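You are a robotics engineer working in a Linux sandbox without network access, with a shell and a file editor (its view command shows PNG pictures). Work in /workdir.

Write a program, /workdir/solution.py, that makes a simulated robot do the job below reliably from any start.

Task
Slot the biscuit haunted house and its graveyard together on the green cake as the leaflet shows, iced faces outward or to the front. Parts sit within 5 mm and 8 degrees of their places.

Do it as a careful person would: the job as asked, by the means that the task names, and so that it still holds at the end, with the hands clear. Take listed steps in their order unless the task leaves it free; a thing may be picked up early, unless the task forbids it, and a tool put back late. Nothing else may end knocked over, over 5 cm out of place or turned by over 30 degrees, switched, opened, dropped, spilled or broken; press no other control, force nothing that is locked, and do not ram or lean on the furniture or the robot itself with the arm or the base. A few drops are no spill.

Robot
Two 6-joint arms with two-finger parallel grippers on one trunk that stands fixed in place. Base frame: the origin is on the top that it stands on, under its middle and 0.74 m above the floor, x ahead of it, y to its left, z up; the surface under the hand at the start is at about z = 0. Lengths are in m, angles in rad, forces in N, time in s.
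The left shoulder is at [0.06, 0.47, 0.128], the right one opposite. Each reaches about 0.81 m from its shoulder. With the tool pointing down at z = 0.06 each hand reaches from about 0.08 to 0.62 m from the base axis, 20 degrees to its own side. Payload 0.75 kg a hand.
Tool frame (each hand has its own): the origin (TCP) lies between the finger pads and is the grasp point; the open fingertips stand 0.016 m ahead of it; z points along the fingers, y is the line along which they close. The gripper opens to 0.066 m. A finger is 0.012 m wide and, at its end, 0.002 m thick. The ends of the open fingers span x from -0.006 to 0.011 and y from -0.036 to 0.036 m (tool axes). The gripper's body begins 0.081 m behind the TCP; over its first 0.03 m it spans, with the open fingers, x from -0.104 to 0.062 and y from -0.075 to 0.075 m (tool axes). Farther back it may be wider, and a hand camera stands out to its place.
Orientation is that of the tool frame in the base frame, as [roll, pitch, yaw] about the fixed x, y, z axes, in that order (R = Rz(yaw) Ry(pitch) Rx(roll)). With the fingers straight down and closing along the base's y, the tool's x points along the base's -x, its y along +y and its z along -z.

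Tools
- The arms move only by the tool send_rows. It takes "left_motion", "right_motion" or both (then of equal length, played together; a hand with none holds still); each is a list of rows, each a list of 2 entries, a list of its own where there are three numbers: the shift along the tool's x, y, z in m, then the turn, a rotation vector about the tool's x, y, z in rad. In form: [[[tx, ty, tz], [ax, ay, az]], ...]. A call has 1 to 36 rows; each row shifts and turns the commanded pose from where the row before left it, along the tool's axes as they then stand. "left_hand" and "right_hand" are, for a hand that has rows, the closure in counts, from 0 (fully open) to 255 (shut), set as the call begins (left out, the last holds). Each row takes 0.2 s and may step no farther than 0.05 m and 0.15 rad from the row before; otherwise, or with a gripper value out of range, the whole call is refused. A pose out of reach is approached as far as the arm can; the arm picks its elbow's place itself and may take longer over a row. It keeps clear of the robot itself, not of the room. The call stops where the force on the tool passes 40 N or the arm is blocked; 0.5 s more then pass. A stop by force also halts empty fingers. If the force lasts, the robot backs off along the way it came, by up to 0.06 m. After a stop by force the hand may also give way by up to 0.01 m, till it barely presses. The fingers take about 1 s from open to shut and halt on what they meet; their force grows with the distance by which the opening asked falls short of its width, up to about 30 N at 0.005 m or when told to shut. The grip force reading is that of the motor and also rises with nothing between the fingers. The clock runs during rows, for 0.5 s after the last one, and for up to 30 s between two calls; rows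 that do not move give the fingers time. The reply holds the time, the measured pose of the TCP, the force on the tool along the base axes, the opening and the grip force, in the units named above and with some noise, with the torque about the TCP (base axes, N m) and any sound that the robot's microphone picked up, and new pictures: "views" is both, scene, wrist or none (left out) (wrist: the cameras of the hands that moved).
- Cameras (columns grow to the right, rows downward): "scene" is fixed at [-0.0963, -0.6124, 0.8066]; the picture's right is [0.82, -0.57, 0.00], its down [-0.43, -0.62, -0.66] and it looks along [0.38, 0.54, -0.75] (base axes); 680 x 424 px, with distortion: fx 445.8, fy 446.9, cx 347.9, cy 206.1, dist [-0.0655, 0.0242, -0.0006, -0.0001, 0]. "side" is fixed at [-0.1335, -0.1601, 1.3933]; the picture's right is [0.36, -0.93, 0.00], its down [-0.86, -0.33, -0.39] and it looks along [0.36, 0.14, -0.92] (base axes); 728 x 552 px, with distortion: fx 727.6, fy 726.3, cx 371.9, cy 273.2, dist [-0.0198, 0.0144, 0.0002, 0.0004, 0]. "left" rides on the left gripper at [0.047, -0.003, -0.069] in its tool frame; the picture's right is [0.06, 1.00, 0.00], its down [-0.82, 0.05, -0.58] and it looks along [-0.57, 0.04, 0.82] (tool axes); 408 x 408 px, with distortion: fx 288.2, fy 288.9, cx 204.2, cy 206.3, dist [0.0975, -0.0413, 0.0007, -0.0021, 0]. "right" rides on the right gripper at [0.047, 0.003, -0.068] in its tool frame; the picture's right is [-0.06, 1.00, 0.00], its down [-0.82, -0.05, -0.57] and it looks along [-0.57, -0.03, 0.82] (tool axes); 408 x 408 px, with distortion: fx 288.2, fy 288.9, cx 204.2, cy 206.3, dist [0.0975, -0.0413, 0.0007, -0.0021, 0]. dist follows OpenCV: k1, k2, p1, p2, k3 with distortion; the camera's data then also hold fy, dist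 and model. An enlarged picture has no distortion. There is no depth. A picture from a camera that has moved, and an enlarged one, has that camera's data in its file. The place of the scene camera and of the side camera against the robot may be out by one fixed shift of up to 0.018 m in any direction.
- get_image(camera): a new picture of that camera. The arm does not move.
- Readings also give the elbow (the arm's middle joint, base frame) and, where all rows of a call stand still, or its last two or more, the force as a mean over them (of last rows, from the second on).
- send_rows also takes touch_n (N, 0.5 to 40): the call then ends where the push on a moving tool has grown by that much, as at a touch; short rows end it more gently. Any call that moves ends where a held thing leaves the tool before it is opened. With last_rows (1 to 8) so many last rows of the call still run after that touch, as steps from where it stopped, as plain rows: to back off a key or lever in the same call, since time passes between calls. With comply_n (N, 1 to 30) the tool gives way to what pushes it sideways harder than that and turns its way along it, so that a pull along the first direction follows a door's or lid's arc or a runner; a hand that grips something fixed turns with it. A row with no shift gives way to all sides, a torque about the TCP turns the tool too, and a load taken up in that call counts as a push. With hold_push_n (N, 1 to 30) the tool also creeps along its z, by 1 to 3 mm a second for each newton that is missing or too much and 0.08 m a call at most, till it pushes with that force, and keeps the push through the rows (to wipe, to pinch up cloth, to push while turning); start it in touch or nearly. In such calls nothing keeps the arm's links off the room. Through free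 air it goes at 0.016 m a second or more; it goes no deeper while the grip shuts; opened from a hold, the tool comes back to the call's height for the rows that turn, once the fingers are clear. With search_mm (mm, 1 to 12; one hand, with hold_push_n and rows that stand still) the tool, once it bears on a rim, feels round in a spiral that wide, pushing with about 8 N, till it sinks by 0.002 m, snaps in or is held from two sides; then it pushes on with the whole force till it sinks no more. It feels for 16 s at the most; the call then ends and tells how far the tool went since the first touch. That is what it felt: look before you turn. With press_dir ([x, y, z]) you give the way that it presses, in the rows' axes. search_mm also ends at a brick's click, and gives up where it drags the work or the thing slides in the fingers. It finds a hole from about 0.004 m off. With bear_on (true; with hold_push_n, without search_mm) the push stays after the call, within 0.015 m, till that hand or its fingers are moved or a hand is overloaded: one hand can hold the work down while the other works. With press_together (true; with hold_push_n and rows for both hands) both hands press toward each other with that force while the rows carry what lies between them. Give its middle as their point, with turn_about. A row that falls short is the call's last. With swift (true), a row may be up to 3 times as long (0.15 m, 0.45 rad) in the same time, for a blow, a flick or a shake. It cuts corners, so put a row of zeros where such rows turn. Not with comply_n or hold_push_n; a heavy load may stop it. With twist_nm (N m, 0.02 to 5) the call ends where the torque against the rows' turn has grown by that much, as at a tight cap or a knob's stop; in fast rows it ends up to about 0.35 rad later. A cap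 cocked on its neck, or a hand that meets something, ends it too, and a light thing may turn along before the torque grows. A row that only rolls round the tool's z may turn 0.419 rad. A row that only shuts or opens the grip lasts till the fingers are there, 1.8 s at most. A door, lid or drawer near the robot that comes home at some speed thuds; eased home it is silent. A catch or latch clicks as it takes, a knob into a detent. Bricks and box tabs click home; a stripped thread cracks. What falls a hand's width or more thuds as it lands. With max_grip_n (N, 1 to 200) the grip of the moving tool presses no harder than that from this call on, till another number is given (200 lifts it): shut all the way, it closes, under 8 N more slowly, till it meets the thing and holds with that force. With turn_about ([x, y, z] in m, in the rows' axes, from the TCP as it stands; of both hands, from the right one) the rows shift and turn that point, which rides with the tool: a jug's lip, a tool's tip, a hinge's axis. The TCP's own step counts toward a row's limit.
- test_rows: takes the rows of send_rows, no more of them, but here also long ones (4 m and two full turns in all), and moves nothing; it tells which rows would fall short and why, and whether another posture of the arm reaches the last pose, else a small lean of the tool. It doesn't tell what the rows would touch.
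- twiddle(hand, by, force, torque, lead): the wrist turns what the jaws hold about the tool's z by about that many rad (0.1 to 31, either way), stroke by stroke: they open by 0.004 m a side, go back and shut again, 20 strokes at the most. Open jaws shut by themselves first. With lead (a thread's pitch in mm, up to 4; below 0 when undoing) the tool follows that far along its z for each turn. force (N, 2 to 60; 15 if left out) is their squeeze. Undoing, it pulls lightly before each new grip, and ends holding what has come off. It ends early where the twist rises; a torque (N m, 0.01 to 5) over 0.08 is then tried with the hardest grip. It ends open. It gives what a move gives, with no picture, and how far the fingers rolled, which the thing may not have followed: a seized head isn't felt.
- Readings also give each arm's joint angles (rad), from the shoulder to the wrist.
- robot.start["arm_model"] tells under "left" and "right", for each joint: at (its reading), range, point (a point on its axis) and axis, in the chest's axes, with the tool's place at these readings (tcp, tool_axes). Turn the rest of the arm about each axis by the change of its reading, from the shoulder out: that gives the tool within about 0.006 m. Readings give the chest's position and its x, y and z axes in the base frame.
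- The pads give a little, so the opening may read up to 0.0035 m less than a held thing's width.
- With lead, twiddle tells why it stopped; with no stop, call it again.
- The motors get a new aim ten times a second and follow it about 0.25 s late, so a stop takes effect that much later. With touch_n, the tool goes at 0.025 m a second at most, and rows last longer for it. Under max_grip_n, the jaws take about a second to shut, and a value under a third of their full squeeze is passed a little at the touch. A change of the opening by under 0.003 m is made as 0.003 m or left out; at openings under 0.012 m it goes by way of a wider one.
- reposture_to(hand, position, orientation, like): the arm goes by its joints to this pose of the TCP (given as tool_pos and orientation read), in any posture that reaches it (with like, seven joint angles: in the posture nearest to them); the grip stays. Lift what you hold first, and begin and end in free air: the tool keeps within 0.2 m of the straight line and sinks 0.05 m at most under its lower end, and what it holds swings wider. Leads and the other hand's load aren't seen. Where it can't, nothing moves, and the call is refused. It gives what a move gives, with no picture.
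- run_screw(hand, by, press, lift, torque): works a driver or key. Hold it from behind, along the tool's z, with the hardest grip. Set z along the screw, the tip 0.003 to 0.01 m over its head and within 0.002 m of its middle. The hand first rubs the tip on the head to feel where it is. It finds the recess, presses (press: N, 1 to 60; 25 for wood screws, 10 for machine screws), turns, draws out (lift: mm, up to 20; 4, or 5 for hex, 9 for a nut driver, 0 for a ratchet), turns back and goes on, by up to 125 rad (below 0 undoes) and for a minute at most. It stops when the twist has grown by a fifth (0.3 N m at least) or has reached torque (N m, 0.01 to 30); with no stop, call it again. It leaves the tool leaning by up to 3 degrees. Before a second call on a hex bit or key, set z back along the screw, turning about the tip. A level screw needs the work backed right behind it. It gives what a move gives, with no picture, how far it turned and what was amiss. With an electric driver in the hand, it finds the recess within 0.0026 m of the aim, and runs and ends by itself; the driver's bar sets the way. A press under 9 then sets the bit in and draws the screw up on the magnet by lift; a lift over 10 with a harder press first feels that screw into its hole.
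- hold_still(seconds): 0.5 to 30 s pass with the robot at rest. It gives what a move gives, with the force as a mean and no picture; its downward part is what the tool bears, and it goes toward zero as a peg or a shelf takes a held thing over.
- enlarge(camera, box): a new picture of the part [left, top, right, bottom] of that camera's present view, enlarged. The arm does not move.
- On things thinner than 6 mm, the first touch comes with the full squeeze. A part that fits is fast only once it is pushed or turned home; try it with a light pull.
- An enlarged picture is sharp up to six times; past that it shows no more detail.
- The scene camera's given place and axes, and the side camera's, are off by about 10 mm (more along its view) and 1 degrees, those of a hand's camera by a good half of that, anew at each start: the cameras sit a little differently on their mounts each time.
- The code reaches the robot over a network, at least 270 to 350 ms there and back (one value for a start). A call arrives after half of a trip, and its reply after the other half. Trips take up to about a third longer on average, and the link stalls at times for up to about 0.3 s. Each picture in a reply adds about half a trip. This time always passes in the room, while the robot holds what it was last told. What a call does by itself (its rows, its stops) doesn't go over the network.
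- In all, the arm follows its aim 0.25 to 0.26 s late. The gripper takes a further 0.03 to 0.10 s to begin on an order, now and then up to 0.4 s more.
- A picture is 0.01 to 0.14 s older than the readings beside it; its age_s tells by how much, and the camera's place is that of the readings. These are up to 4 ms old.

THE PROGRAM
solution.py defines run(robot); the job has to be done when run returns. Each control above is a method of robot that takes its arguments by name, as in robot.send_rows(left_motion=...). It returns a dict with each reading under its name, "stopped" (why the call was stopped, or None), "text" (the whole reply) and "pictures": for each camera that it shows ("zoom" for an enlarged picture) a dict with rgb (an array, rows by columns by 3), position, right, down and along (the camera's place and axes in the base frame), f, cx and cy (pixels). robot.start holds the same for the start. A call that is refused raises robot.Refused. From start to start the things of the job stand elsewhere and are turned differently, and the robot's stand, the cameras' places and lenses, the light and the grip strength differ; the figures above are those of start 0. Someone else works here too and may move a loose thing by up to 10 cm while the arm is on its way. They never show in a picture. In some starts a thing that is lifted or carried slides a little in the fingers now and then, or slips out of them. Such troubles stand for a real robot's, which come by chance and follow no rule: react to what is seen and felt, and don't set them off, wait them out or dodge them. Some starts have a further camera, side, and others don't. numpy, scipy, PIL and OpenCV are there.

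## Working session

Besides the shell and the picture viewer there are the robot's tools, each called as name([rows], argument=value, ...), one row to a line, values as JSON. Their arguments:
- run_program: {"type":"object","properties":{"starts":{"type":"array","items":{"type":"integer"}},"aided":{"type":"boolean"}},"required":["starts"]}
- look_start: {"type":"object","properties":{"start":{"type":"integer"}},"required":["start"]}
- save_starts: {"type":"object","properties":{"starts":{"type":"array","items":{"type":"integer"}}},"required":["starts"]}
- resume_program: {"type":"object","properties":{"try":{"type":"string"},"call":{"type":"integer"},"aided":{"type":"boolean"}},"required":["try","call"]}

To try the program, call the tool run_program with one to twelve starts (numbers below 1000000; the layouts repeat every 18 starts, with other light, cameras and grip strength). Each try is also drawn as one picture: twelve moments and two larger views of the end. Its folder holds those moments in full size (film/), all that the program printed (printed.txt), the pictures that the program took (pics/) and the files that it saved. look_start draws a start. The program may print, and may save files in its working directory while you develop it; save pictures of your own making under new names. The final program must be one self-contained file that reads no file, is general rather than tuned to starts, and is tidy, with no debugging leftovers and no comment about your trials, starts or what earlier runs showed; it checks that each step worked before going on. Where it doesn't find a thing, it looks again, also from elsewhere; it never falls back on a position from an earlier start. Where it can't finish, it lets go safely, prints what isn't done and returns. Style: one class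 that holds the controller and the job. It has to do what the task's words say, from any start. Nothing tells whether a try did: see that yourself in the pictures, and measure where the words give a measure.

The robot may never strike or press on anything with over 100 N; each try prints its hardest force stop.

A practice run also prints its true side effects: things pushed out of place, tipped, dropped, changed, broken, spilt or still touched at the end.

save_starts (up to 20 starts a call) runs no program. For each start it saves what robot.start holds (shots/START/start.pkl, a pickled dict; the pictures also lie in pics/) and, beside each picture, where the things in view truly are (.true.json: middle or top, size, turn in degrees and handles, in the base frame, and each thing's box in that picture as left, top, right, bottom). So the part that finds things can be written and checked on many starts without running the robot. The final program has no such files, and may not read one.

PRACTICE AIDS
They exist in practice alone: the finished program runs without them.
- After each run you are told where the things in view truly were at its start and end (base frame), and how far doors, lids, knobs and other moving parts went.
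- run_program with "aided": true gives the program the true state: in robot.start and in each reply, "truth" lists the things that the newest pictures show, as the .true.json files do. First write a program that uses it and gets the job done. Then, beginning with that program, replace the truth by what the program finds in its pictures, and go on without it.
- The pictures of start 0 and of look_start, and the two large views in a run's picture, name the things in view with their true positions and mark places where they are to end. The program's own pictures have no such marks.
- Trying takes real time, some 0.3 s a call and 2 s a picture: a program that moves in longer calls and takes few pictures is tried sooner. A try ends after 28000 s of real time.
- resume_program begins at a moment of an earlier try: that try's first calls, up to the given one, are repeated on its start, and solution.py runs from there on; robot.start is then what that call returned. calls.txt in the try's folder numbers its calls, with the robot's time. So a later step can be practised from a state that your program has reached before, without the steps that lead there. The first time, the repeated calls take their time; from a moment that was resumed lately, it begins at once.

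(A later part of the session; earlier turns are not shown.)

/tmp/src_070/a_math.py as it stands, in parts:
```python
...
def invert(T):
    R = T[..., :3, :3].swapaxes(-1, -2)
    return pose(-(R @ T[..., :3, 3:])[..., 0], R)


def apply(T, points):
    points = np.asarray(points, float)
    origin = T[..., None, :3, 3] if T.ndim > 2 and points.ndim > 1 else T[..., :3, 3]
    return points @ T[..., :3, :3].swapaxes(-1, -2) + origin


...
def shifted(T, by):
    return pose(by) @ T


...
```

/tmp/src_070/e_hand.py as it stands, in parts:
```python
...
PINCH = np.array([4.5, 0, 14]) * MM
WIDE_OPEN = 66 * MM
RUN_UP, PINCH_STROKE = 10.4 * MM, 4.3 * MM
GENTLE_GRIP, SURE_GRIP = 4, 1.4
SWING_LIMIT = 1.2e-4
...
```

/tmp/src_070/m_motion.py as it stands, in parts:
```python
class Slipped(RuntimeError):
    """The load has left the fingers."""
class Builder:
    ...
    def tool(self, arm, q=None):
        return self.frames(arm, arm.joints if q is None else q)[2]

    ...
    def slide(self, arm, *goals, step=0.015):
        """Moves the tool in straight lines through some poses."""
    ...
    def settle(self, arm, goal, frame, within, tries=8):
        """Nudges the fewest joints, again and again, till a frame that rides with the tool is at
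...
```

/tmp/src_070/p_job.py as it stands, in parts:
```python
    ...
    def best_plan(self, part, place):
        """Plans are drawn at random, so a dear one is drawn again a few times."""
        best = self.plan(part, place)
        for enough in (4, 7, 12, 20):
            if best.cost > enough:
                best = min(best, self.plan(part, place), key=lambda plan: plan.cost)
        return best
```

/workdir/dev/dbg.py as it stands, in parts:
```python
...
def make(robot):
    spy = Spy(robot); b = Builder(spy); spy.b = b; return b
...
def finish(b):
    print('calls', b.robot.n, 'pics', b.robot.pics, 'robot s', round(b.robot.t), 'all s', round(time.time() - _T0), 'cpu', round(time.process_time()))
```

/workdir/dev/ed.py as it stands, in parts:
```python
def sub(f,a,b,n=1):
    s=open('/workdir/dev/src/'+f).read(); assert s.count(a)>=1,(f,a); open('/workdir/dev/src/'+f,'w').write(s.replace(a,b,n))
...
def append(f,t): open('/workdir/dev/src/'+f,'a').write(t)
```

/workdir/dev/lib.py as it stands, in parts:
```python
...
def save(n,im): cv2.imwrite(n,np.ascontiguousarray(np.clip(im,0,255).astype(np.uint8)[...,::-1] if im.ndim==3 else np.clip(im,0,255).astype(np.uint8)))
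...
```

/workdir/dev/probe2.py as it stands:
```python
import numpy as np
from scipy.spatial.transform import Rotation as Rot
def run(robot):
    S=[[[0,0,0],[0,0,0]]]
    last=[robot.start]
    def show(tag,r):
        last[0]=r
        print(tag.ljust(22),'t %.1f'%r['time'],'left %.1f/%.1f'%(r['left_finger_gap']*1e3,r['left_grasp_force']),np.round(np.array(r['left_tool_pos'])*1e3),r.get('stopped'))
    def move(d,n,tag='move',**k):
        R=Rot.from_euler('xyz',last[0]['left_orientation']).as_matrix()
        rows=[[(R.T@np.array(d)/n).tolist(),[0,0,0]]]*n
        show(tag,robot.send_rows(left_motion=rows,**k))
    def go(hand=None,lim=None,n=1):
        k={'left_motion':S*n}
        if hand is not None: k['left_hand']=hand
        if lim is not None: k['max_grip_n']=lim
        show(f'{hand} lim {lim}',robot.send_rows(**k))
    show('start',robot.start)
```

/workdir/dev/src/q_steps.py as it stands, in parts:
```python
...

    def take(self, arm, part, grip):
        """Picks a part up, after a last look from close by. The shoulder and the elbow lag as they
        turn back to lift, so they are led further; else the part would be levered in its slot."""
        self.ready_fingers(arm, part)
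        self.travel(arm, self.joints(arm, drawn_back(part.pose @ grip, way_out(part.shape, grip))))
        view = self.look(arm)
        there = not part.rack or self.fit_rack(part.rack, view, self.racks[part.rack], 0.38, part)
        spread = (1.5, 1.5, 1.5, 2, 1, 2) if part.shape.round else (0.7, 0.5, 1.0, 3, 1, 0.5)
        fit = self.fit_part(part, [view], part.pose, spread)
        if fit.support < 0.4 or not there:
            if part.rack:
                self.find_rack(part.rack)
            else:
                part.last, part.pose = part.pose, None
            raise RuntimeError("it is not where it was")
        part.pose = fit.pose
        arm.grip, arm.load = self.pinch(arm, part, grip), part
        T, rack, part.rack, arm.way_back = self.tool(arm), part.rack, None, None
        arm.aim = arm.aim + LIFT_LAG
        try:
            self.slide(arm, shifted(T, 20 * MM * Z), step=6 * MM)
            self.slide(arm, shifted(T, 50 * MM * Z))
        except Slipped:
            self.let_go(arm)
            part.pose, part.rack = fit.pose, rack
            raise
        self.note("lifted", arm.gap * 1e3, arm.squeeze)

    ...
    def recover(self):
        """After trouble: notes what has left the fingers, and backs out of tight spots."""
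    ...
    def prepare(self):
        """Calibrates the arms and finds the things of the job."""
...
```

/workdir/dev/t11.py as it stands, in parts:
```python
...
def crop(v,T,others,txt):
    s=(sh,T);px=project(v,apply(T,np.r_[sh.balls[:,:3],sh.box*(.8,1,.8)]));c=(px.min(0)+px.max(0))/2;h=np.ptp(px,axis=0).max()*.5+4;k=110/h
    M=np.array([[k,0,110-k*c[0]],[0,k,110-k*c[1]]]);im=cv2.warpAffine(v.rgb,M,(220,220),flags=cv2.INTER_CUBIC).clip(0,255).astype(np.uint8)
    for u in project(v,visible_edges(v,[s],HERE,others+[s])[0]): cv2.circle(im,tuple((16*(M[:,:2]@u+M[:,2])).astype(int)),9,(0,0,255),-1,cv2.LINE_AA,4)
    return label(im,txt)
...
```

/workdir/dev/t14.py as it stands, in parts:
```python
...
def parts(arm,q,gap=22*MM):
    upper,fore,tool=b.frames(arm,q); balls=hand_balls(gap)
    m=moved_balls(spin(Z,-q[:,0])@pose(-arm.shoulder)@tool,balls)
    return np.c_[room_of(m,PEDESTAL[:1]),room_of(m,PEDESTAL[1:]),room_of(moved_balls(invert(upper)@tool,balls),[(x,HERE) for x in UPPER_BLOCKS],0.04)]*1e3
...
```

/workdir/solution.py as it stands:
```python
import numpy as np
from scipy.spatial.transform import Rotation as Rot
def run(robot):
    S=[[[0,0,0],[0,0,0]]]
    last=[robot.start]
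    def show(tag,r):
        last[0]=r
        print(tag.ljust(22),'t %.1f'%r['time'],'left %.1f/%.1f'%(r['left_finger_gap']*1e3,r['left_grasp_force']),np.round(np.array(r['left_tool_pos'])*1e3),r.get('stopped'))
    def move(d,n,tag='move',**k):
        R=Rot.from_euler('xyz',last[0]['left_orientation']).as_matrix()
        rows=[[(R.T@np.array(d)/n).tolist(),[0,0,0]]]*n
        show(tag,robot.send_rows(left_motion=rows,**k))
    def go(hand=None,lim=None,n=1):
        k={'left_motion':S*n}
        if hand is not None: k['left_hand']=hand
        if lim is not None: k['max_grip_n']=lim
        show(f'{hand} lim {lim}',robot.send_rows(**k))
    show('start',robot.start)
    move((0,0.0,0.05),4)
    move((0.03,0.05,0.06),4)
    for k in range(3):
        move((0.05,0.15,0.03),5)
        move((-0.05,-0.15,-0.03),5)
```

resume_program(try="070_start440006", call=428)

```text
start 440006: the program ran to its end; ended at 991 s after 8 calls; force stops 0; side effects: none; picture: runs/073_start440006/film.png
truly, at the start (base frame, m): gingerbread house front middle [0.424, 0.461, 0.078], turned -89.0 degrees; gingerbread side wall middle [0.273, 0.521, 0.047], turned -89.0 degrees; gingerbread side wall middle [0.275, 0.397, 0.047], turned -89.0 degrees; split tree biscuit middle [0.348, 0.52, 0.057], turned -89.0 degrees; pointed tree biscuit middle [0.35, 0.4, 0.055], turned -89.0 degrees; ghost biscuit middle [0.205, 0.366, 0.041], turned -89.0 degrees; gravestone biscuit middle [0.203, 0.554, 0.035], turned -89.0 degrees; gravestone biscuit middle [0.203, 0.492, 0.035], turned -89.0 degrees; gravestone biscuit middle [0.204, 0.43, 0.035], turned -89.0 degrees; plain gingerbread gable middle [0.388, -0.229, 0.078], turned -91.0 degrees; bat biscuit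 middle [0.223, -0.226, 0.041], turned -91.0 degrees; roof biscuit middle [0.278, -0.227, 0.053], turned -91.0 degrees; roof biscuit middle [0.333, -0.228, 0.053], turned -91.0 degrees; sugar pumpkin middle [0.553, -0.242, 0.023], turned -162.0 degrees; fence biscuit middle [0.17, -0.139, 0.032], turned -91.0 degrees; fence biscuit middle [0.168, -0.232, 0.032], turned -91.0 degrees
truly, at the end (base frame, m): gingerbread house front middle [0.28, 0.145, 0.078], turned -90.0 degrees; gingerbread side wall middle [0.33, 0.097, 0.047], turned 0.0 degrees; gingerbread side wall middle [0.33, 0.193, 0.047], turned -180.0 degrees; split tree biscuit middle [0.348, 0.52, 0.057], turned -89.0 degrees; pointed tree biscuit middle [0.35, 0.4, 0.055], turned -89.0 degrees; ghost biscuit middle [0.205, 0.366, 0.041], turned -89.0 degrees; gravestone biscuit middle [0.203, 0.554, 0.035], turned -89.0 degrees; gravestone biscuit middle [0.203, 0.492, 0.035], turned -89.0 degrees; gravestone biscuit middle [0.204, 0.43, 0.035], turned -89.0 degrees; plain gingerbread gable middle [0.38, 0.145, 0.078], turned -90.0 degrees; bat biscuit middle [0.223, -0.226, 0.041], turned -91.0 degrees; roof biscuit middle [0.278, -0.227, 0.053], turned -91.0 degrees; roof biscuit middle [0.333, -0.228, 0.053], turned -91.0 degrees; sugar pumpkin middle [0.553, -0.242, 0.023], turned -162.0 degrees; fence biscuit middle [0.17, -0.139, 0.032], turned -91.0 degrees; fence biscuit middle [0.168, -0.232, 0.032], turned -91.0 degrees
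start                  t 976.9 left 6.8/6.0 [ 227. -220.  117.] None
move                   t 978.6 left 5.9/0.1 [ 226. -218.  184.] stopped in row 4 (left hand): the held thing left the tool; the commanded pose is now the measured one
move                   t 980.3 left 5.9/0.1 [ 256. -170.  221.] None
move                   t 982.1 left 5.9/0.1 [308. -20. 264.] None
move                   t 983.9 left 5.9/0.1 [ 255. -163.  248.] None
move                   t 985.7 left 5.9/0.1 [308. -20. 265.] None
move                   t 987.5 left 5.9/0.1 [ 256. -164.  250.] None
move                   t 989.3 left 5.9/0.1 [309. -22. 266.] None
move                   t 991.1 left 5.9/0.0 [ 256. -166.  252.] None
```

```bash
cd /workdir/dev; cat probe2.py > /workdir/solution.py; cat >> /workdir/solution.py <<'E'
    for k in range(14):
        move((0,0.0,0.008),4)
        if k in (2,4): robot.get_image(camera='left')
        if last[0]['left_grasp_force']<0.4: break
    robot.get_image(camera='left')
E
cd /workdir/runs; for d in 05[5-9]_start* 06*_start*; do s=${d##*start}; if [ $((s%18)) = 14 ]; then echo $d $(cat $d/printed.txt | tr '\n' ';' | cut -c1-200); fi; done
```

```text
061_start140 side wall: it does not go in;The house and its graveyard are built.;calls 1107 pics 169 robot s 1921 all s 2051 cpu 117;
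064_start126014 bat: it has slipped out of the fingers;fence: it does not go in;The house and its graveyard are built.;calls 1213 pics 180 robot s 2259 all s 2452 cpu 163;
```

resume_program(try="070_start440006", call=428)

```text
start 440006: the program ran to its end; ended at 1000 s after 17 calls; force stops 0; side effects: hh bat is still touched; picture: runs/074_start440006/film.png
truly, at the start (base frame, m): gingerbread house front middle [0.424, 0.461, 0.078], turned -89.0 degrees; gingerbread side wall middle [0.273, 0.521, 0.047], turned -89.0 degrees; gingerbread side wall middle [0.275, 0.397, 0.047], turned -89.0 degrees; split tree biscuit middle [0.348, 0.52, 0.057], turned -89.0 degrees; pointed tree biscuit middle [0.35, 0.4, 0.055], turned -89.0 degrees; ghost biscuit middle [0.205, 0.366, 0.041], turned -89.0 degrees; gravestone biscuit middle [0.203, 0.554, 0.035], turned -89.0 degrees; gravestone biscuit middle [0.203, 0.492, 0.035], turned -89.0 degrees; gravestone biscuit middle [0.204, 0.43, 0.035], turned -89.0 degrees; plain gingerbread gable middle [0.388, -0.229, 0.078], turned -91.0 degrees; bat biscuit middle [0.223, -0.226, 0.041], turned -91.0 degrees; roof biscuit middle [0.278, -0.227, 0.053], turned -91.0 degrees; roof biscuit middle [0.333, -0.228, 0.053], turned -91.0 degrees; sugar pumpkin middle [0.553, -0.242, 0.023], turned -162.0 degrees; fence biscuit middle [0.17, -0.139, 0.032], turned -91.0 degrees; fence biscuit middle [0.168, -0.232, 0.032], turned -91.0 degrees
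truly, at the end (base frame, m): gingerbread house front middle [0.28, 0.145, 0.078], turned -90.0 degrees; gingerbread side wall middle [0.33, 0.097, 0.047], turned 0.0 degrees; gingerbread side wall middle [0.33, 0.193, 0.047], turned -180.0 degrees; split tree biscuit middle [0.348, 0.52, 0.057], turned -89.0 degrees; pointed tree biscuit middle [0.35, 0.4, 0.055], turned -89.0 degrees; ghost biscuit middle [0.205, 0.366, 0.041], turned -89.0 degrees; gravestone biscuit middle [0.203, 0.554, 0.035], turned -89.0 degrees; gravestone biscuit middle [0.203, 0.492, 0.035], turned -89.0 degrees; gravestone biscuit middle [0.204, 0.43, 0.035], turned -89.0 degrees; plain gingerbread gable middle [0.38, 0.145, 0.078], turned -90.0 degrees; bat biscuit middle [0.22, -0.22, 0.162], turned -92.0 degrees; roof biscuit middle [0.278, -0.227, 0.053], turned -91.0 degrees; roof biscuit middle [0.333, -0.228, 0.053], turned -91.0 degrees; sugar pumpkin middle [0.553, -0.242, 0.023], turned -162.0 degrees; fence biscuit middle [0.17, -0.139, 0.032], turned -91.0 degrees; fence biscuit middle [0.168, -0.232, 0.032], turned -91.0 degrees
start                  t 976.9 left 6.8/6.0 [ 227. -220.  117.] None
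move                   t 978.5 left 6.8/5.7 [ 227. -220.  125.] None
move                   t 980.1 left 6.8/5.4 [ 227. -220.  133.] None
move                   t 981.7 left 6.8/5.8 [ 227. -220.  143.] None
move                   t 983.8 left 6.8/6.0 [ 227. -220.  156.] None
move                   t 985.4 left 6.8/6.6 [ 226. -219.  173.] None
move                   t 987.4 left 6.8/6.2 [ 226. -218.  180.] None
move                   t 988.6 left 6.8/5.9 [ 226. -217.  182.] None
move                   t 990.2 left 6.8/6.4 [ 226. -216.  183.] None
move                   t 991.9 left 6.8/6.2 [ 225. -214.  183.] None
move                   t 992.9 left 6.8/6.1 [ 225. -214.  183.] None
move                   t 994.5 left 6.8/6.1 [ 224. -214.  184.] None
move                   t 996.1 left 6.8/6.1 [ 224. -212.  184.] None
move                   t 997.7 left 6.8/5.9 [ 224. -212.  184.] None
move                   t 999.3 left 6.8/5.5 [ 223. -211.  186.] None
```

```bash
cd /workdir/dev; cat probe2.py > /workdir/solution.py; cat >> /workdir/solution.py <<'E'
    robot.get_image(camera='left')
    go(n=2)
    go(n=2)
E
python - <<'E'
import glob,re,collections
import numpy as np
# gap/squeeze after each lift, by kind
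rows=[]
for f in sorted(glob.glob('/workdir/runs/06[1-4]_*/log.txt')):
    kind=None;plan=None
    for l in open(f):
        m=re.match(r'(\d+) closed (\D+?) ([\d. ]+)$',l.strip())
        if m: kind=m[2];c=[float(x) for x in m[3].split()][-2:]
        if ' plan ' in l: plan=l.strip()
        m=re.match(r'(\d+) lifted ([\d.]+) ([\d.]+)',l)
        if m and kind!='pumpkin': rows.append((float(m[2]),float(m[3]),c,kind,f[14:-8],plan))
a=np.array([r[:2] for r in rows]);print(len(a),a.mean(0),a.std(0))
e=a[:,0]+0.25*a[:,1];print(np.percentile(e,[1,10,50,90,99]))
for k in np.argsort(-e)[:14]: print(rows[k])
E
```

```text
534 [5.8928839  3.33258427] [0.1777563  0.66834952]
[6.40825 6.55    6.725   6.9     7.19175]
(7.1, 2.2, [7.1, 2.5], 'split tree', '061_start141', '781 plan split tree 1.924 left  [ 0.91 44.06  0.  ] [ 0.03 -1.    0.  ]')
(6.5, 4.3, [6.5, 3.6], 'bat', '061_start141', '510 plan bat 3.212 left  [-4.48 54.29  0.  ] [ 0.69 -0.73  0.  ]')
(7.0, 1.9, [7.0, 2.0], 'fence', '061_start138', '1085 plan fence 3.147 left  [-2.77 31.02  0.  ] [ 0.74 -0.68  0.  ]')
(6.3, 4.0, [6.0, 3.3], 'pointed tree', '061_start140', '663 plan pointed tree 1.923 left  [17.91 50.6   0.  ] [-0.67 -0.74  0.  ]')
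(6.8, 1.7, [6.8, 1.7], 'fence', '061_start137', '1122 plan fence 2.641 left  [-1.13 29.92  0.  ] [ 0.51 -0.86  0.  ]')
(6.7, 2.0, [6.7, 1.8], 'fence', '061_start145', '1084 plan fence 3.681 left  [-0.71 32.8   0.  ] [ 0.75 -0.67  0.  ]')
(6.1, 4.3, [6.1, 3.9], 'house front', '063_start151', '198 plan house front 0.369 left  [  0.07 117.8    0.  ] [ 0.38 -0.92  0.  ]')
(6.0, 4.5, [6.0, 3.5], 'split tree', '061_start140', '608 plan split tree 1.856 left  [17.42 64.58  0.  ] [ 0.32 -0.95  0.  ]')
(6.0, 4.4, [6.0, 3.9], 'house front', '064_start18008', '208 plan house front 0.374 left  [  0.16 117.49   0.  ] [-0.09 -1.    0.  ]')
(6.0, 4.3, [6.0, 4.2], 'bat', '061_start140', '411 plan bat 3.002 left  [-2.59 52.39  0.  ] [ 0.68 -0.73  0.  ]')
(6.1, 3.8, [6.1, 3.5], 'house front', '061_start135', '216 plan house front 0.375 left  [  0.12 117.82   0.  ] [ 0.12 -0.99  0.  ]')
(5.9, 4.5, [5.9, 4.1], 'fence', '064_start72011', '1150 plan fence 1.58 right  [-0.22 29.56  0.  ] [-0.13 -0.99  0.  ]')
(5.9, 4.5, [5.9, 4.3], 'roof', '064_start72011', '578 plan roof 5.502 right  [ 2.69 80.08  0.  ] [ 0.76 -0.66  0.  ]')
(5.9, 4.5, [5.9, 4.4], 'ghost', '064_start54010', '1045 plan ghost 3.315 left  [-7.36 48.09  0.  ] [ 0.9  -0.43  0.  ]')
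```

resume_program(try="070_start440006", call=425)

```text
start 440006: the program ran to its end; ended at 975 s after 3 calls; force stops 0; side effects: hh bat is still touched; picture: runs/075_start440006/film.png
truly, at the start (base frame, m): gingerbread house front middle [0.424, 0.461, 0.078], turned -89.0 degrees; gingerbread side wall middle [0.273, 0.521, 0.047], turned -89.0 degrees; gingerbread side wall middle [0.275, 0.397, 0.047], turned -89.0 degrees; split tree biscuit middle [0.348, 0.52, 0.057], turned -89.0 degrees; pointed tree biscuit middle [0.35, 0.4, 0.055], turned -89.0 degrees; ghost biscuit middle [0.205, 0.366, 0.041], turned -89.0 degrees; gravestone biscuit middle [0.203, 0.554, 0.035], turned -89.0 degrees; gravestone biscuit middle [0.203, 0.492, 0.035], turned -89.0 degrees; gravestone biscuit middle [0.204, 0.43, 0.035], turned -89.0 degrees; plain gingerbread gable middle [0.388, -0.229, 0.078], turned -91.0 degrees; bat biscuit middle [0.223, -0.226, 0.041], turned -91.0 degrees; roof biscuit middle [0.278, -0.227, 0.053], turned -91.0 degrees; roof biscuit middle [0.333, -0.228, 0.053], turned -91.0 degrees; sugar pumpkin middle [0.553, -0.242, 0.023], turned -162.0 degrees; fence biscuit middle [0.17, -0.139, 0.032], turned -91.0 degrees; fence biscuit middle [0.168, -0.232, 0.032], turned -91.0 degrees
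truly, at the end (base frame, m): gingerbread house front middle [0.28, 0.145, 0.078], turned -90.0 degrees; gingerbread side wall middle [0.33, 0.097, 0.047], turned 0.0 degrees; gingerbread side wall middle [0.33, 0.193, 0.047], turned -180.0 degrees; split tree biscuit middle [0.348, 0.52, 0.057], turned -89.0 degrees; pointed tree biscuit middle [0.35, 0.4, 0.055], turned -89.0 degrees; ghost biscuit middle [0.205, 0.366, 0.041], turned -89.0 degrees; gravestone biscuit middle [0.203, 0.554, 0.035], turned -89.0 degrees; gravestone biscuit middle [0.203, 0.492, 0.035], turned -89.0 degrees; gravestone biscuit middle [0.204, 0.43, 0.035], turned -89.0 degrees; plain gingerbread gable middle [0.38, 0.145, 0.078], turned -90.0 degrees; bat biscuit middle [0.224, -0.226, 0.041], turned -91.0 degrees; roof biscuit middle [0.278, -0.227, 0.053], turned -91.0 degrees; roof biscuit middle [0.333, -0.228, 0.053], turned -91.0 degrees; sugar pumpkin middle [0.553, -0.242, 0.023], turned -162.0 degrees; fence biscuit middle [0.17, -0.139, 0.032], turned -91.0 degrees; fence biscuit middle [0.168, -0.232, 0.032], turned -91.0 degrees
start                  t 971.5 left 5.9/3.0 [ 225. -219.   67.] None
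None lim None          t 973.1 left 5.9/3.8 [ 225. -219.   67.] None
None lim None          t 974.4 left 5.9/2.8 [ 225. -219.   67.] None
```

```bash
cd /workdir/runs; python - <<'E'
from PIL import Image
import glob
fs=[sorted(glob.glob(d+'/pics/*_left.png'))[-1] for d in ('075_start440006','071_start440006','074_start440006')]
o=Image.new('RGB',(1500,700))
for k,f in enumerate(fs):
    o.paste(Image.open(f).convert('RGB').crop((155,130,275,298)).resize((500,700),Image.LANCZOS),(500*k,0))
o.save('/tmp/a.png')
E
for d in 061_start141 061_start143 061_start148 058_start124; do echo == $d; grep -E "TROUBLE|stop " $d/log.txt | cut -c1-160|head -8;  done; grep -A14 "===== bat" 061_start143/log.txt | cut -c1-150
```

```text
== 061_start141
210 stop right stopped in row 1 (right hand): the held thing left the tool; [(66.0, 0.0), (5.8999999999999995, 2.8)]
536 stop left stopped in row 1 (left hand): the held thing left the tool;  [(6.2, 2.7), (65.4, 0.0)]
557 stop left stopped in row 7 (left hand): the held thing left the tool;  [(6.2, 3.0), (65.4, 0.0)]
1481 TROUBLE fence it does not go in
== 061_start143
184 stop right stopped in row 1 (right hand): the held thing left the tool; [(65.9, 0.2), (6.1000000000000005, 2.0)]
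226 stop left stopped in row 1 (left hand): the held thing left the tool;  [(6.1000000000000005, 2.5), (14.1, 0.1)]
486 TROUBLE bat it has slipped out of the fingers
512 stop right stopped in row 1 (right hand): the held thing left the tool; [(65.9, 0.1), (6.1000000000000005, 2.5)]
529 TROUBLE roof it has shifted in the fingers
531 stop right stopped in row 7 (right hand): the held thing left the tool; [(65.9, 0.1), (5.1000000000000005, 0.1)]
531 TROUBLE roof it has slipped out of the fingers
585 stop right stopped in row 1 (right hand): the held thing left the tool; [(65.9, 0.1), (6.1000000000000005, 2.4)]
== 061_start148
608 TROUBLE roof it does not go in
1240 TROUBLE ghost it has slipped out of the fingers
== 058_start124
304 TROUBLE side wall it does not go in
872 stop left stopped in row 8 (left hand): the held thing left the tool;  [(5.7, 0.1), (65.60000000000001, 0.1)]
872 TROUBLE ghost it has slipped out of the fingers
407 ===== bat
407 plan bat 2.837 right  [-1.75 50.08  0.  ] [ 0.64 -0.77  0.  ]
442 travel left [[375, 149, 231], [350, 360, 260]]
444 travel right [[225, -265, 113], [278, -321, 116]]
448 rack right 0.76 265 [-0.56 -0.04  0.    0.    0.    1.99]
448 fit bat [np.float64(0.77)] 84 [-0.06  0.05  0.14 -0.36  0.2   0.03]
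448 settled right 0 [ 2.06  0.72 -0.68 -3.72  5.35 -7.72]
451 settled right 1 [-0.84 -0.06  0.57  4.33 -1.27  0.23]
454 closed bat 10.2 5.8 3.6
457 lifted 5.8 3.6
457 travel right [[261, -365, 112], [230, -181, 202], [326, 40, 244]]
460 vantage left 7.89 0.218 38 -100
460 vantage left 4.933 0.18 27 -44
461 travel left [[244, 110, 197], [259, 106, 233]]
465 travel left [[307, 173, 185], [262, 262, 135], [345, 161, 248]]
```

View /tmp/a.png

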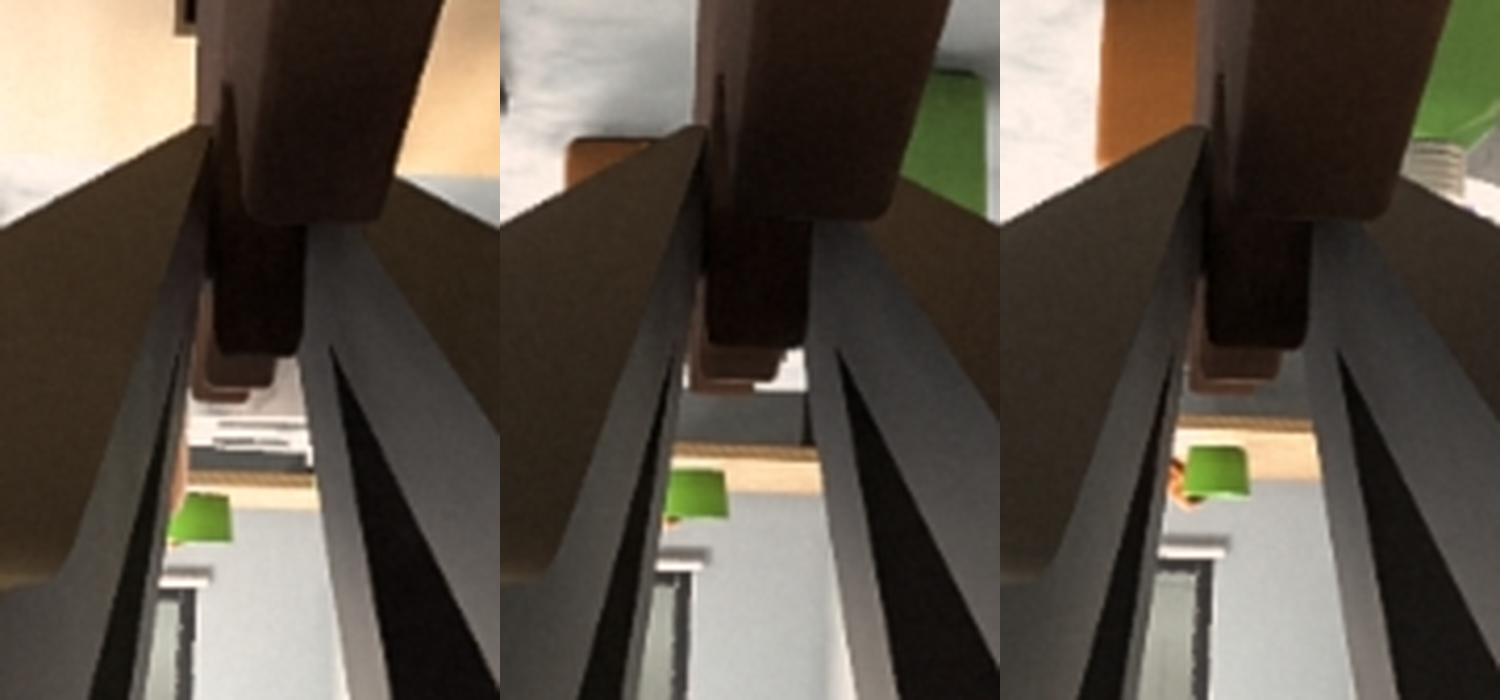

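```bash
cp /tmp/final_070.py /workdir/solution.py; cd /workdir/dev; grep -n "def strain" -A26 src/m_motion.py; python - <<'E'
import glob,re
import numpy as np
rows=[]
for f in sorted(glob.glob('/workdir/runs/06[1-4]_*/log.txt')):
    st=None
    for l in open(f):
        l=l.strip()
        m=re.match(r'\d+ plan (\D+?) ([\d.]+) (left|right)',l)
        if m: st=dict(kind=m[1],cost=float(m[2]),arm=m[3],plan=l,f=f[14:-8])
        if not st or 'done' in st: continue
        m=re.match(r'\d+ travel (left|right) (.*)',l)
        if m and m[1]==st['arm'] and 'c' not in st:
            p=np.array(eval(m[2])[-1]);st['r']=np.hypot(p[0]-60,p[1]-(470 if m[1]=='left' else -470))
        m=re.match(r'(\d+) closed (\D+?) ([\d. ]+)$',l)
        if m: st['c']=[float(x) for x in m[3].split()][-2:]
        m=re.match(r'(\d+) lifted ([\d.]+) ([\d.]+)',l)
        if m: st['l']=[float(m[2]),float(m[3])];st['done']=1;rows.append(st)
        if 'TROUBLE' in l and 'c' in st and 'r' in st: st['l']=[np.nan]*2;st['done']=1;rows.append(st)
rows=[r for r in rows if r['kind']!='pumpkin' and 'r' in r]
R=np.array([r['r'] for r in rows]);C=np.array([r['c'] for r in rows]);L=np.array([r['l'] for r in rows])
for a,b in((0,250),(250,350),(350,450),(450,550),(550,600),(600,630),(630,660),(660,800)):
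    k=(R>=a)&(R<b)
    if k.any(): print(a,b,k.sum(),'gap %.2f sd %.2f'%(C[k,0].mean(),C[k,0].std()),'wide',(C[k,0]>6.35).sum(),'grow>.15',(L[k,0]-C[k,0]>.15).sum(),'force grow %.2f'%np.nanmean(L[k,1]-C[k,1]),'lost',np.isnan(L[k,0]).sum())
for r in sorted(rows,key=lambda r:-r['r'])[:36]: print(r['f'],r['kind'],r['arm'],round(r['r']),r['cost'],r['c'],r['l'])
E
```

```text
221:    def strain(self, arm, stages, cost, gap, solids, least=2 * MM):
222-        """Adds to the costs of some choices what the postures and the tight spots of their tool
223-        poses cost, stage by stage; infinite where one is out of reach or too near something."""
224-        cost, q = np.array(cost, float), np.zeros((len(stages), len(cost), 6))
225-        spare, room = np.full((2, len(cost)), 1.0)
226-        left = np.flatnonzero(np.isfinite(cost))
227-        for k, poses in enumerate(stages):
228-            q[k, left] = self.joints(arm, poses[left])
229-            spare[left] = np.minimum(spare[left], spare_travel(q[k, left]))
230-            left = left[(spare[left] > 0.03 * (least > 0)) & (abs(q[k, left] - q[0, left]).max(axis=1) < 1.2)]
231-        for k in range(len(stages)):
232-            room[left] = np.minimum(room[left], self.room(arm, q[k, left], solids, gap))
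233-            left = left[room[left] > least]
234-        total = np.full(len(cost), np.inf)
235-        total[left] = (cost + short_of(spare, 0.4, 0.25) + short_of(room, least + 7 * MM, 3 * MM))[left]
236-        return total
237-
238-    def route(self, arm, goal, margin, steady):
239-        """Corners of a free way to some joint angles, or None. Next to its ends the way may be
240-        as tight as they are. On a steady way the load does not swing."""
241-        solids = self.surroundings() + self.loaded_body(self.other(arm))
242-        nodes = np.array([arm.joints, goal])
243-        tight = self.room(arm, nodes, solids) - 1.5 * MM
244-        steady = steady and arm.load is not None and arm.load.shape.area > 0.003
245-
246-        def turning(q):
247-            return swing(arm.load.shape, self.tool(arm, q) @ invert(arm.grip), arm.grip)
0 250 221 gap 5.86 sd 0.18 wide 4 grow>.15 0 force grow -0.02 lost 2
250 350 142 gap 5.87 sd 0.26 wide 4 grow>.15 2 force grow -0.06 lost 8
350 450 106 gap 5.93 sd 0.14 wide 0 grow>.15 0 force grow 0.03 lost 2
450 550 13 gap 5.91 sd 0.17 wide 0 grow>.15 0 force grow -0.06 lost 0
550 600 8 gap 5.89 sd 0.14 wide 0 grow>.15 0 force grow 0.01 lost 0
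600 630 6 gap 6.02 sd 0.36 wide 1 grow>.15 0 force grow 0.18 lost 0
630 660 21 gap 5.91 sd 0.12 wide 0 grow>.15 0 force grow -0.08 lost 0
660 800 30 gap 6.01 sd 0.27 wide 3 grow>.15 0 force grow 0.06 lost 1
064_start180017 fence left 708 9.166 [5.9, 3.0] [5.9, 3.3]
061_start139 plain gable left 692 1.176 [5.9, 4.1] [5.9, 3.7]
061_start148 bat left 691 4.492 [5.9, 4.0] [5.9, 4.0]
063_start166 bat left 690 4.746 [5.8, 4.8] [5.8, 4.4]
063_start150 bat left 689 4.378 [5.9, 4.0] [5.9, 3.6]
063_start149 fence left 689 4.062 [5.8, 3.2] [5.8, 3.3]
063_start1 fence left 687 3.503 [5.8, 4.0] [5.8, 4.2]
061_start145 fence left 687 3.681 [6.7, 1.8] [6.7, 2.0]
064_start162001 fence left 687 4.117 [5.9, 4.2] [5.9, 4.0]
061_start138 fence left 687 3.147 [7.0, 2.0] [7.0, 1.9]
064_start108013 plain gable left 687 1.328 [6.0, 3.6] [6.0, 3.2]
064_start90012 fence left 685 3.166 [6.0, 2.1] [6.0, 2.6]
061_start142 plain gable left 683 0.938 [6.1, 2.8] [6.1, 3.0]
064_start144000 fence left 680 3.218 [5.9, 2.7] [5.9, 2.7]
063_start160 plain gable left 679 0.829 [5.9, 4.5] [5.9, 4.1]
061_start144 fence left 679 3.099 [5.9, 3.4] [5.9, 4.3]
064_start72011 bat left 678 4.227 [5.9, 3.8] [5.9, 3.9]
063_start0 fence left 677 3.138 [5.9, 4.1] [5.9, 4.0]
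063_start165 fence left 677 3.37 [5.9, 3.8] [5.9, 4.0]
064_start198003 fence left 675 3.169 [5.8, 4.7] [5.8, 4.2]
061_start137 bat left 672 3.988 [6.0, 2.9] [6.0, 2.6]
061_start140 bat left 672 3.002 [6.0, 4.2] [6.0, 4.3]
064_start216002 plain gable left 671 0.491 [6.1, 2.6] [6.1, 3.3]
064_start126014 bat left 670 2.984 [5.7, 3.9] [nan, nan]
063_start152 plain gable left 668 0.447 [6.2, 2.6] [6.2, 2.5]
063_start164 plain gable left 668 0.408 [6.1, 3.2] [6.1, 3.3]
064_start126014 bat left 667 2.633 [6.0, 3.7] [6.0, 3.8]
061_start141 bat left 666 3.212 [6.5, 3.6] [6.5, 4.3]
063_start159 bat left 663 2.843 [6.0, 3.2] [6.0, 3.8]
064_start18008 plain gable left 662 0.38 [5.7, 4.3] [5.7, 4.4]
064_start126014 roof left 652 1.761 [5.7, 4.0] [5.7, 3.1]
061_start140 roof left 652 1.944 [6.0, 3.3] [6.0, 3.0]
064_start18008 bat left 652 1.447 [6.0, 3.8] [6.0, 3.6]
061_start141 roof left 648 1.641 [6.2, 2.7] [6.2, 2.1]
063_start152 bat left 648 1.209 [5.9, 2.8] [5.9, 2.5]
063_start152 roof left 647 0.728 [6.2, 2.6] [6.2, 2.8]
```

```bash
cd /workdir/dev; cat build.sh x5.py; cat dbg.py | head -60; grep -n "self.parts = \|self.parts +=\|self.parts.append\|Record(kind" -A2 src/*.py | cut -c1-170
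```

```text
#!/bin/bash
# usage: build.sh [experiment.py]  -> /workdir/solution.py
cd /workdir/dev
cat src/*.py > /workdir/solution.py
if [ -n "$1" ]; then cat dbg.py "$@" >> /workdir/solution.py; fi
python -m py_compile /workdir/solution.py && wc -l /workdir/solution.py
def run(robot):
    b = make(robot)
    try: b.build()
    except Exception: traceback.print_exc(file=_LOG); print(traceback.format_exc()[-600:])
    finish(b)


# ======== development only
import pickle, traceback, time, os
np.set_printoptions(precision=2, suppress=True, linewidth=220)
_LOG = open('log.txt', 'w'); _KEEP = open('keep.pkl', 'wb'); _T0 = time.time(); _RD = open('read.txt', 'w')
def _note(self, *a):
    print(getattr(self, 'calls', 0), *[round(float(x), 3) if isinstance(x, (float, np.floating)) else x for x in a], file=_LOG, flush=True)
Builder.note = _note
class Spy:
    def __init__(s, robot):
        s.r = robot; s.start = robot.start; s.Refused = robot.Refused; s.n = 0; s.last = dict(robot.start); s.b = None; s.pics = 0; s.t = 0
    def __getattr__(s, name):
        def call(**k):
            t = time.time(); r = getattr(s.r, name)(**k); s.t += time.time() - t; s.n += 1; s.last.update(r)
            if r.get('pictures'): s.pics += 1
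            if name == 'send_rows':
                a = 'left' if 'left_motion' in k else 'right'
                print(s.n, a[0], len(k[a + '_motion']), k.get(a + '_hand', '-'), *['%.1f/%.1f' % (r[x + '_finger_gap'] * 1e3, r[x + '_grasp_force']) for x in ('left', 'right')], *np.delete(r[a + '_joint angles'], 2), r[a + '_force'], file=_RD, flush=True)
            if s.b is not None:
                s.b.calls = s.n
                odd = [l for l in r['text'].split('\n') if any(w in l.lower() for w in ('sound', 'heard', 'blocked', 'leant', 'thud', 'crack', 'left the')) and 'none' not in l.lower()]
                key = [''.join(c for c in l if not c.isdigit()) for l in odd]
                if odd and key != s.__dict__.get('key'): s.b.note('TEXT', odd)
                s.key = key
            return r
        return call
_IDS = {id(v): k for k, v in SHAPES.items()}; _IDS[id(CAKE)] = 'cake'; _IDS[id(RACK)] = 'rack'
for _k, _v in enumerate(FINGER_BLOCKS + HAND_BLOCKS + UPPER_BLOCKS + FOREARM_BLOCKS): _IDS[id(_v)] = _k
def _named(solids): return [(_IDS[id(s)], T) for s, T in solids]
def _keep(self, tag, views, name, prior, result, others):
    V = []
    for v in views:
        d = {a: b for a, b in vars(v).items() if a in ('pose', 'focal', 'centre', 'dist')}
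        d.update(jpg=cv2.imencode('.png', v.rgb.astype(np.uint8))[1], vague=_named(v.vague), arm=getattr(getattr(v, 'arm', None), 'name', '')); V.append(d)
    pickle.dump(dict(tag=tag, call=getattr(self, 'calls', 0), views=V, name=name, prior=prior, result=result, others=_named(others), cake=self.cake), _KEEP); _KEEP.flush()
Builder.keep = _keep
def make(robot):
    spy = Spy(robot); b = Builder(spy); spy.b = b; return b
def things(robot):
    t = robot.start['truth']; return t['things'] if isinstance(t, dict) else t
def finish(b):
    print('calls', b.robot.n, 'pics', b.robot.pics, 'robot s', round(b.robot.t), 'all s', round(time.time() - _T0), 'cpu', round(time.process_time()))
src/d_kit.py:107:    return Record(kind=kind, poses=poses, clear=clear * MM, mouth=mouth * MM, skew=skew * DEG, on=on, release=release)
src/d_kit.py-108-
src/d_kit.py-109-
--
src/m_motion.py:16:        self.parts = [Record(kind=kind, shape=SHAPES[kind], rack=side, seat=standing(x, y, 6), pose=None, place=None)
src/m_motion.py-17-                      for side, seats in SEATS.items() for kind, x, y in seats]
src/m_motion.py:18:        self.parts.append(Record(kind="pumpkin", shape=SHAPES["pumpkin"], rack=None, pose=None, place=None))
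src/m_motion.py-19-
src/m_motion.py-20-    def tell(self, news):
```

```bash
cd /workdir/dev; PYTHONPATH=. python - <<'E'
from ed import *
sub('q_steps.py','''        T, rack, part.rack, arm.way_back = self.tool(arm), part.rack, None, None
        arm.aim = arm.aim + LIFT_LAG
        try:
            self.slide(arm, shifted(T, 20 * MM * Z), step=6 * MM)
            self.slide(arm, shifted(T, 50 * MM * Z))
        except Slipped:
''','''        T, pinched, rack, part.rack, arm.way_back = self.tool(arm), arm.gap, part.rack, None, None
        arm.aim = arm.aim + LIFT_LAG
        try:
            for lift, step in ((20 * MM, 6 * MM), (50 * MM, 15 * MM)):
                self.slide(arm, shifted(T, lift * Z), step=step)
                self.note("lift", lift, arm.gap * 1e3, arm.squeeze)
                if rack and arm.gap > pinched + WEDGED:
                    self.put_back(arm, fit.pose)
                    raise Slipped("it has wedged the fingers open")
        except Slipped:
''')
sub('q_steps.py','''    def take(self, arm, part, grip):
''','''    def put_back(self, arm, seat):
        """Lowers the load into the slot that it has just been drawn from."""
        over = shifted(seat, 19 * MM * Z) @ arm.grip
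        self.slide(arm, over, step=6 * MM)
        self.settle(arm, over, invert(arm.grip), (0.5, 1.2, 0.4, 10, 8, 8))
        self.slide(arm, shifted(seat, 8 * MM * Z) @ arm.grip, step=4 * MM)

    def take(self, arm, part, grip):
''')
sub('e_hand.py','RUN_UP, PINCH_STROKE = 10.4 * MM, 4.3 * MM\n','RUN_UP, PINCH_STROKE, WEDGED = 10.4 * MM, 4.3 * MM, 0.45 * MM\n')
E
cat > x9.py <<'E'
def run(robot):
    global WEDGED
    b = make(robot)
    try:
        b.prepare()
        for k in (0, 1):
            pl = LEAFLET[k]
            real = [p for p in b.parts if p.kind == pl.kind][0]
            ghost = Record(**vars(real)); ghost.rack = None; ghost.pose = b.cake @ pl.poses[0]; ghost.place = pl
            real.kind = 'x'; b.parts.insert(0, ghost)
        WEDGED = -1
        for k in (4, 4, 4, 4, 14, 9):
            pl = LEAFLET[k]
            part = [p for p in b.parts if p.kind == pl.kind][0]
            try:
                b.recover()
                plan = b.best_plan(part, pl)
                b.note('plan', part.kind, plan.cost, plan.arm.name, apply(plan.grip, PINCH) * 1e3, plan.grip[:3, 2])
                b.take(plan.arm, part, plan.grip)
            except b.troubles as t:
                b.note('TROUBLE', t)
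                if 'wedged' not in str(t): print(part.kind, t)
    except Exception: traceback.print_exc(file=_LOG); print(traceback.format_exc()[-600:])
    finish(b)
E
./build.sh x9.py; sed -n 1,80p src/m_motion.py | grep -n "def \|troubles"; grep -n "part.kind\|\.kind" src/n_look.py src/m_motion.py | cut -c1-140
```

```text
2121 /workdir/solution.py
10:    def __init__(self, robot):
11:        self.robot, self.troubles = robot, (RuntimeError, ValueError, robot.Refused)
20:    def tell(self, news):
27:    def new_arm(self, name):
42:    def read(self, arm, reply):
52:    def other(self, arm):
55:    def base(self, arm):
58:    def frames(self, arm, q):
62:    def tool(self, arm, q=None):
65:    def mount(self, arm):
68:    def joints(self, arm, T):
72:    def holder(self, part):
75:    def where(self, part):
src/n_look.py:116:        self.note("fit", part.kind, [round(f.support, 2) for f in fits], fit.count, untwist(invert(frame) @ fit.pose) * np
src/n_look.py:118:        self.keep("fit", views, part.kind, T, fit.pose, others)
src/n_look.py:313:        self.keep("spot", views, part.kind, pose(spot), pose(spot), [])
```

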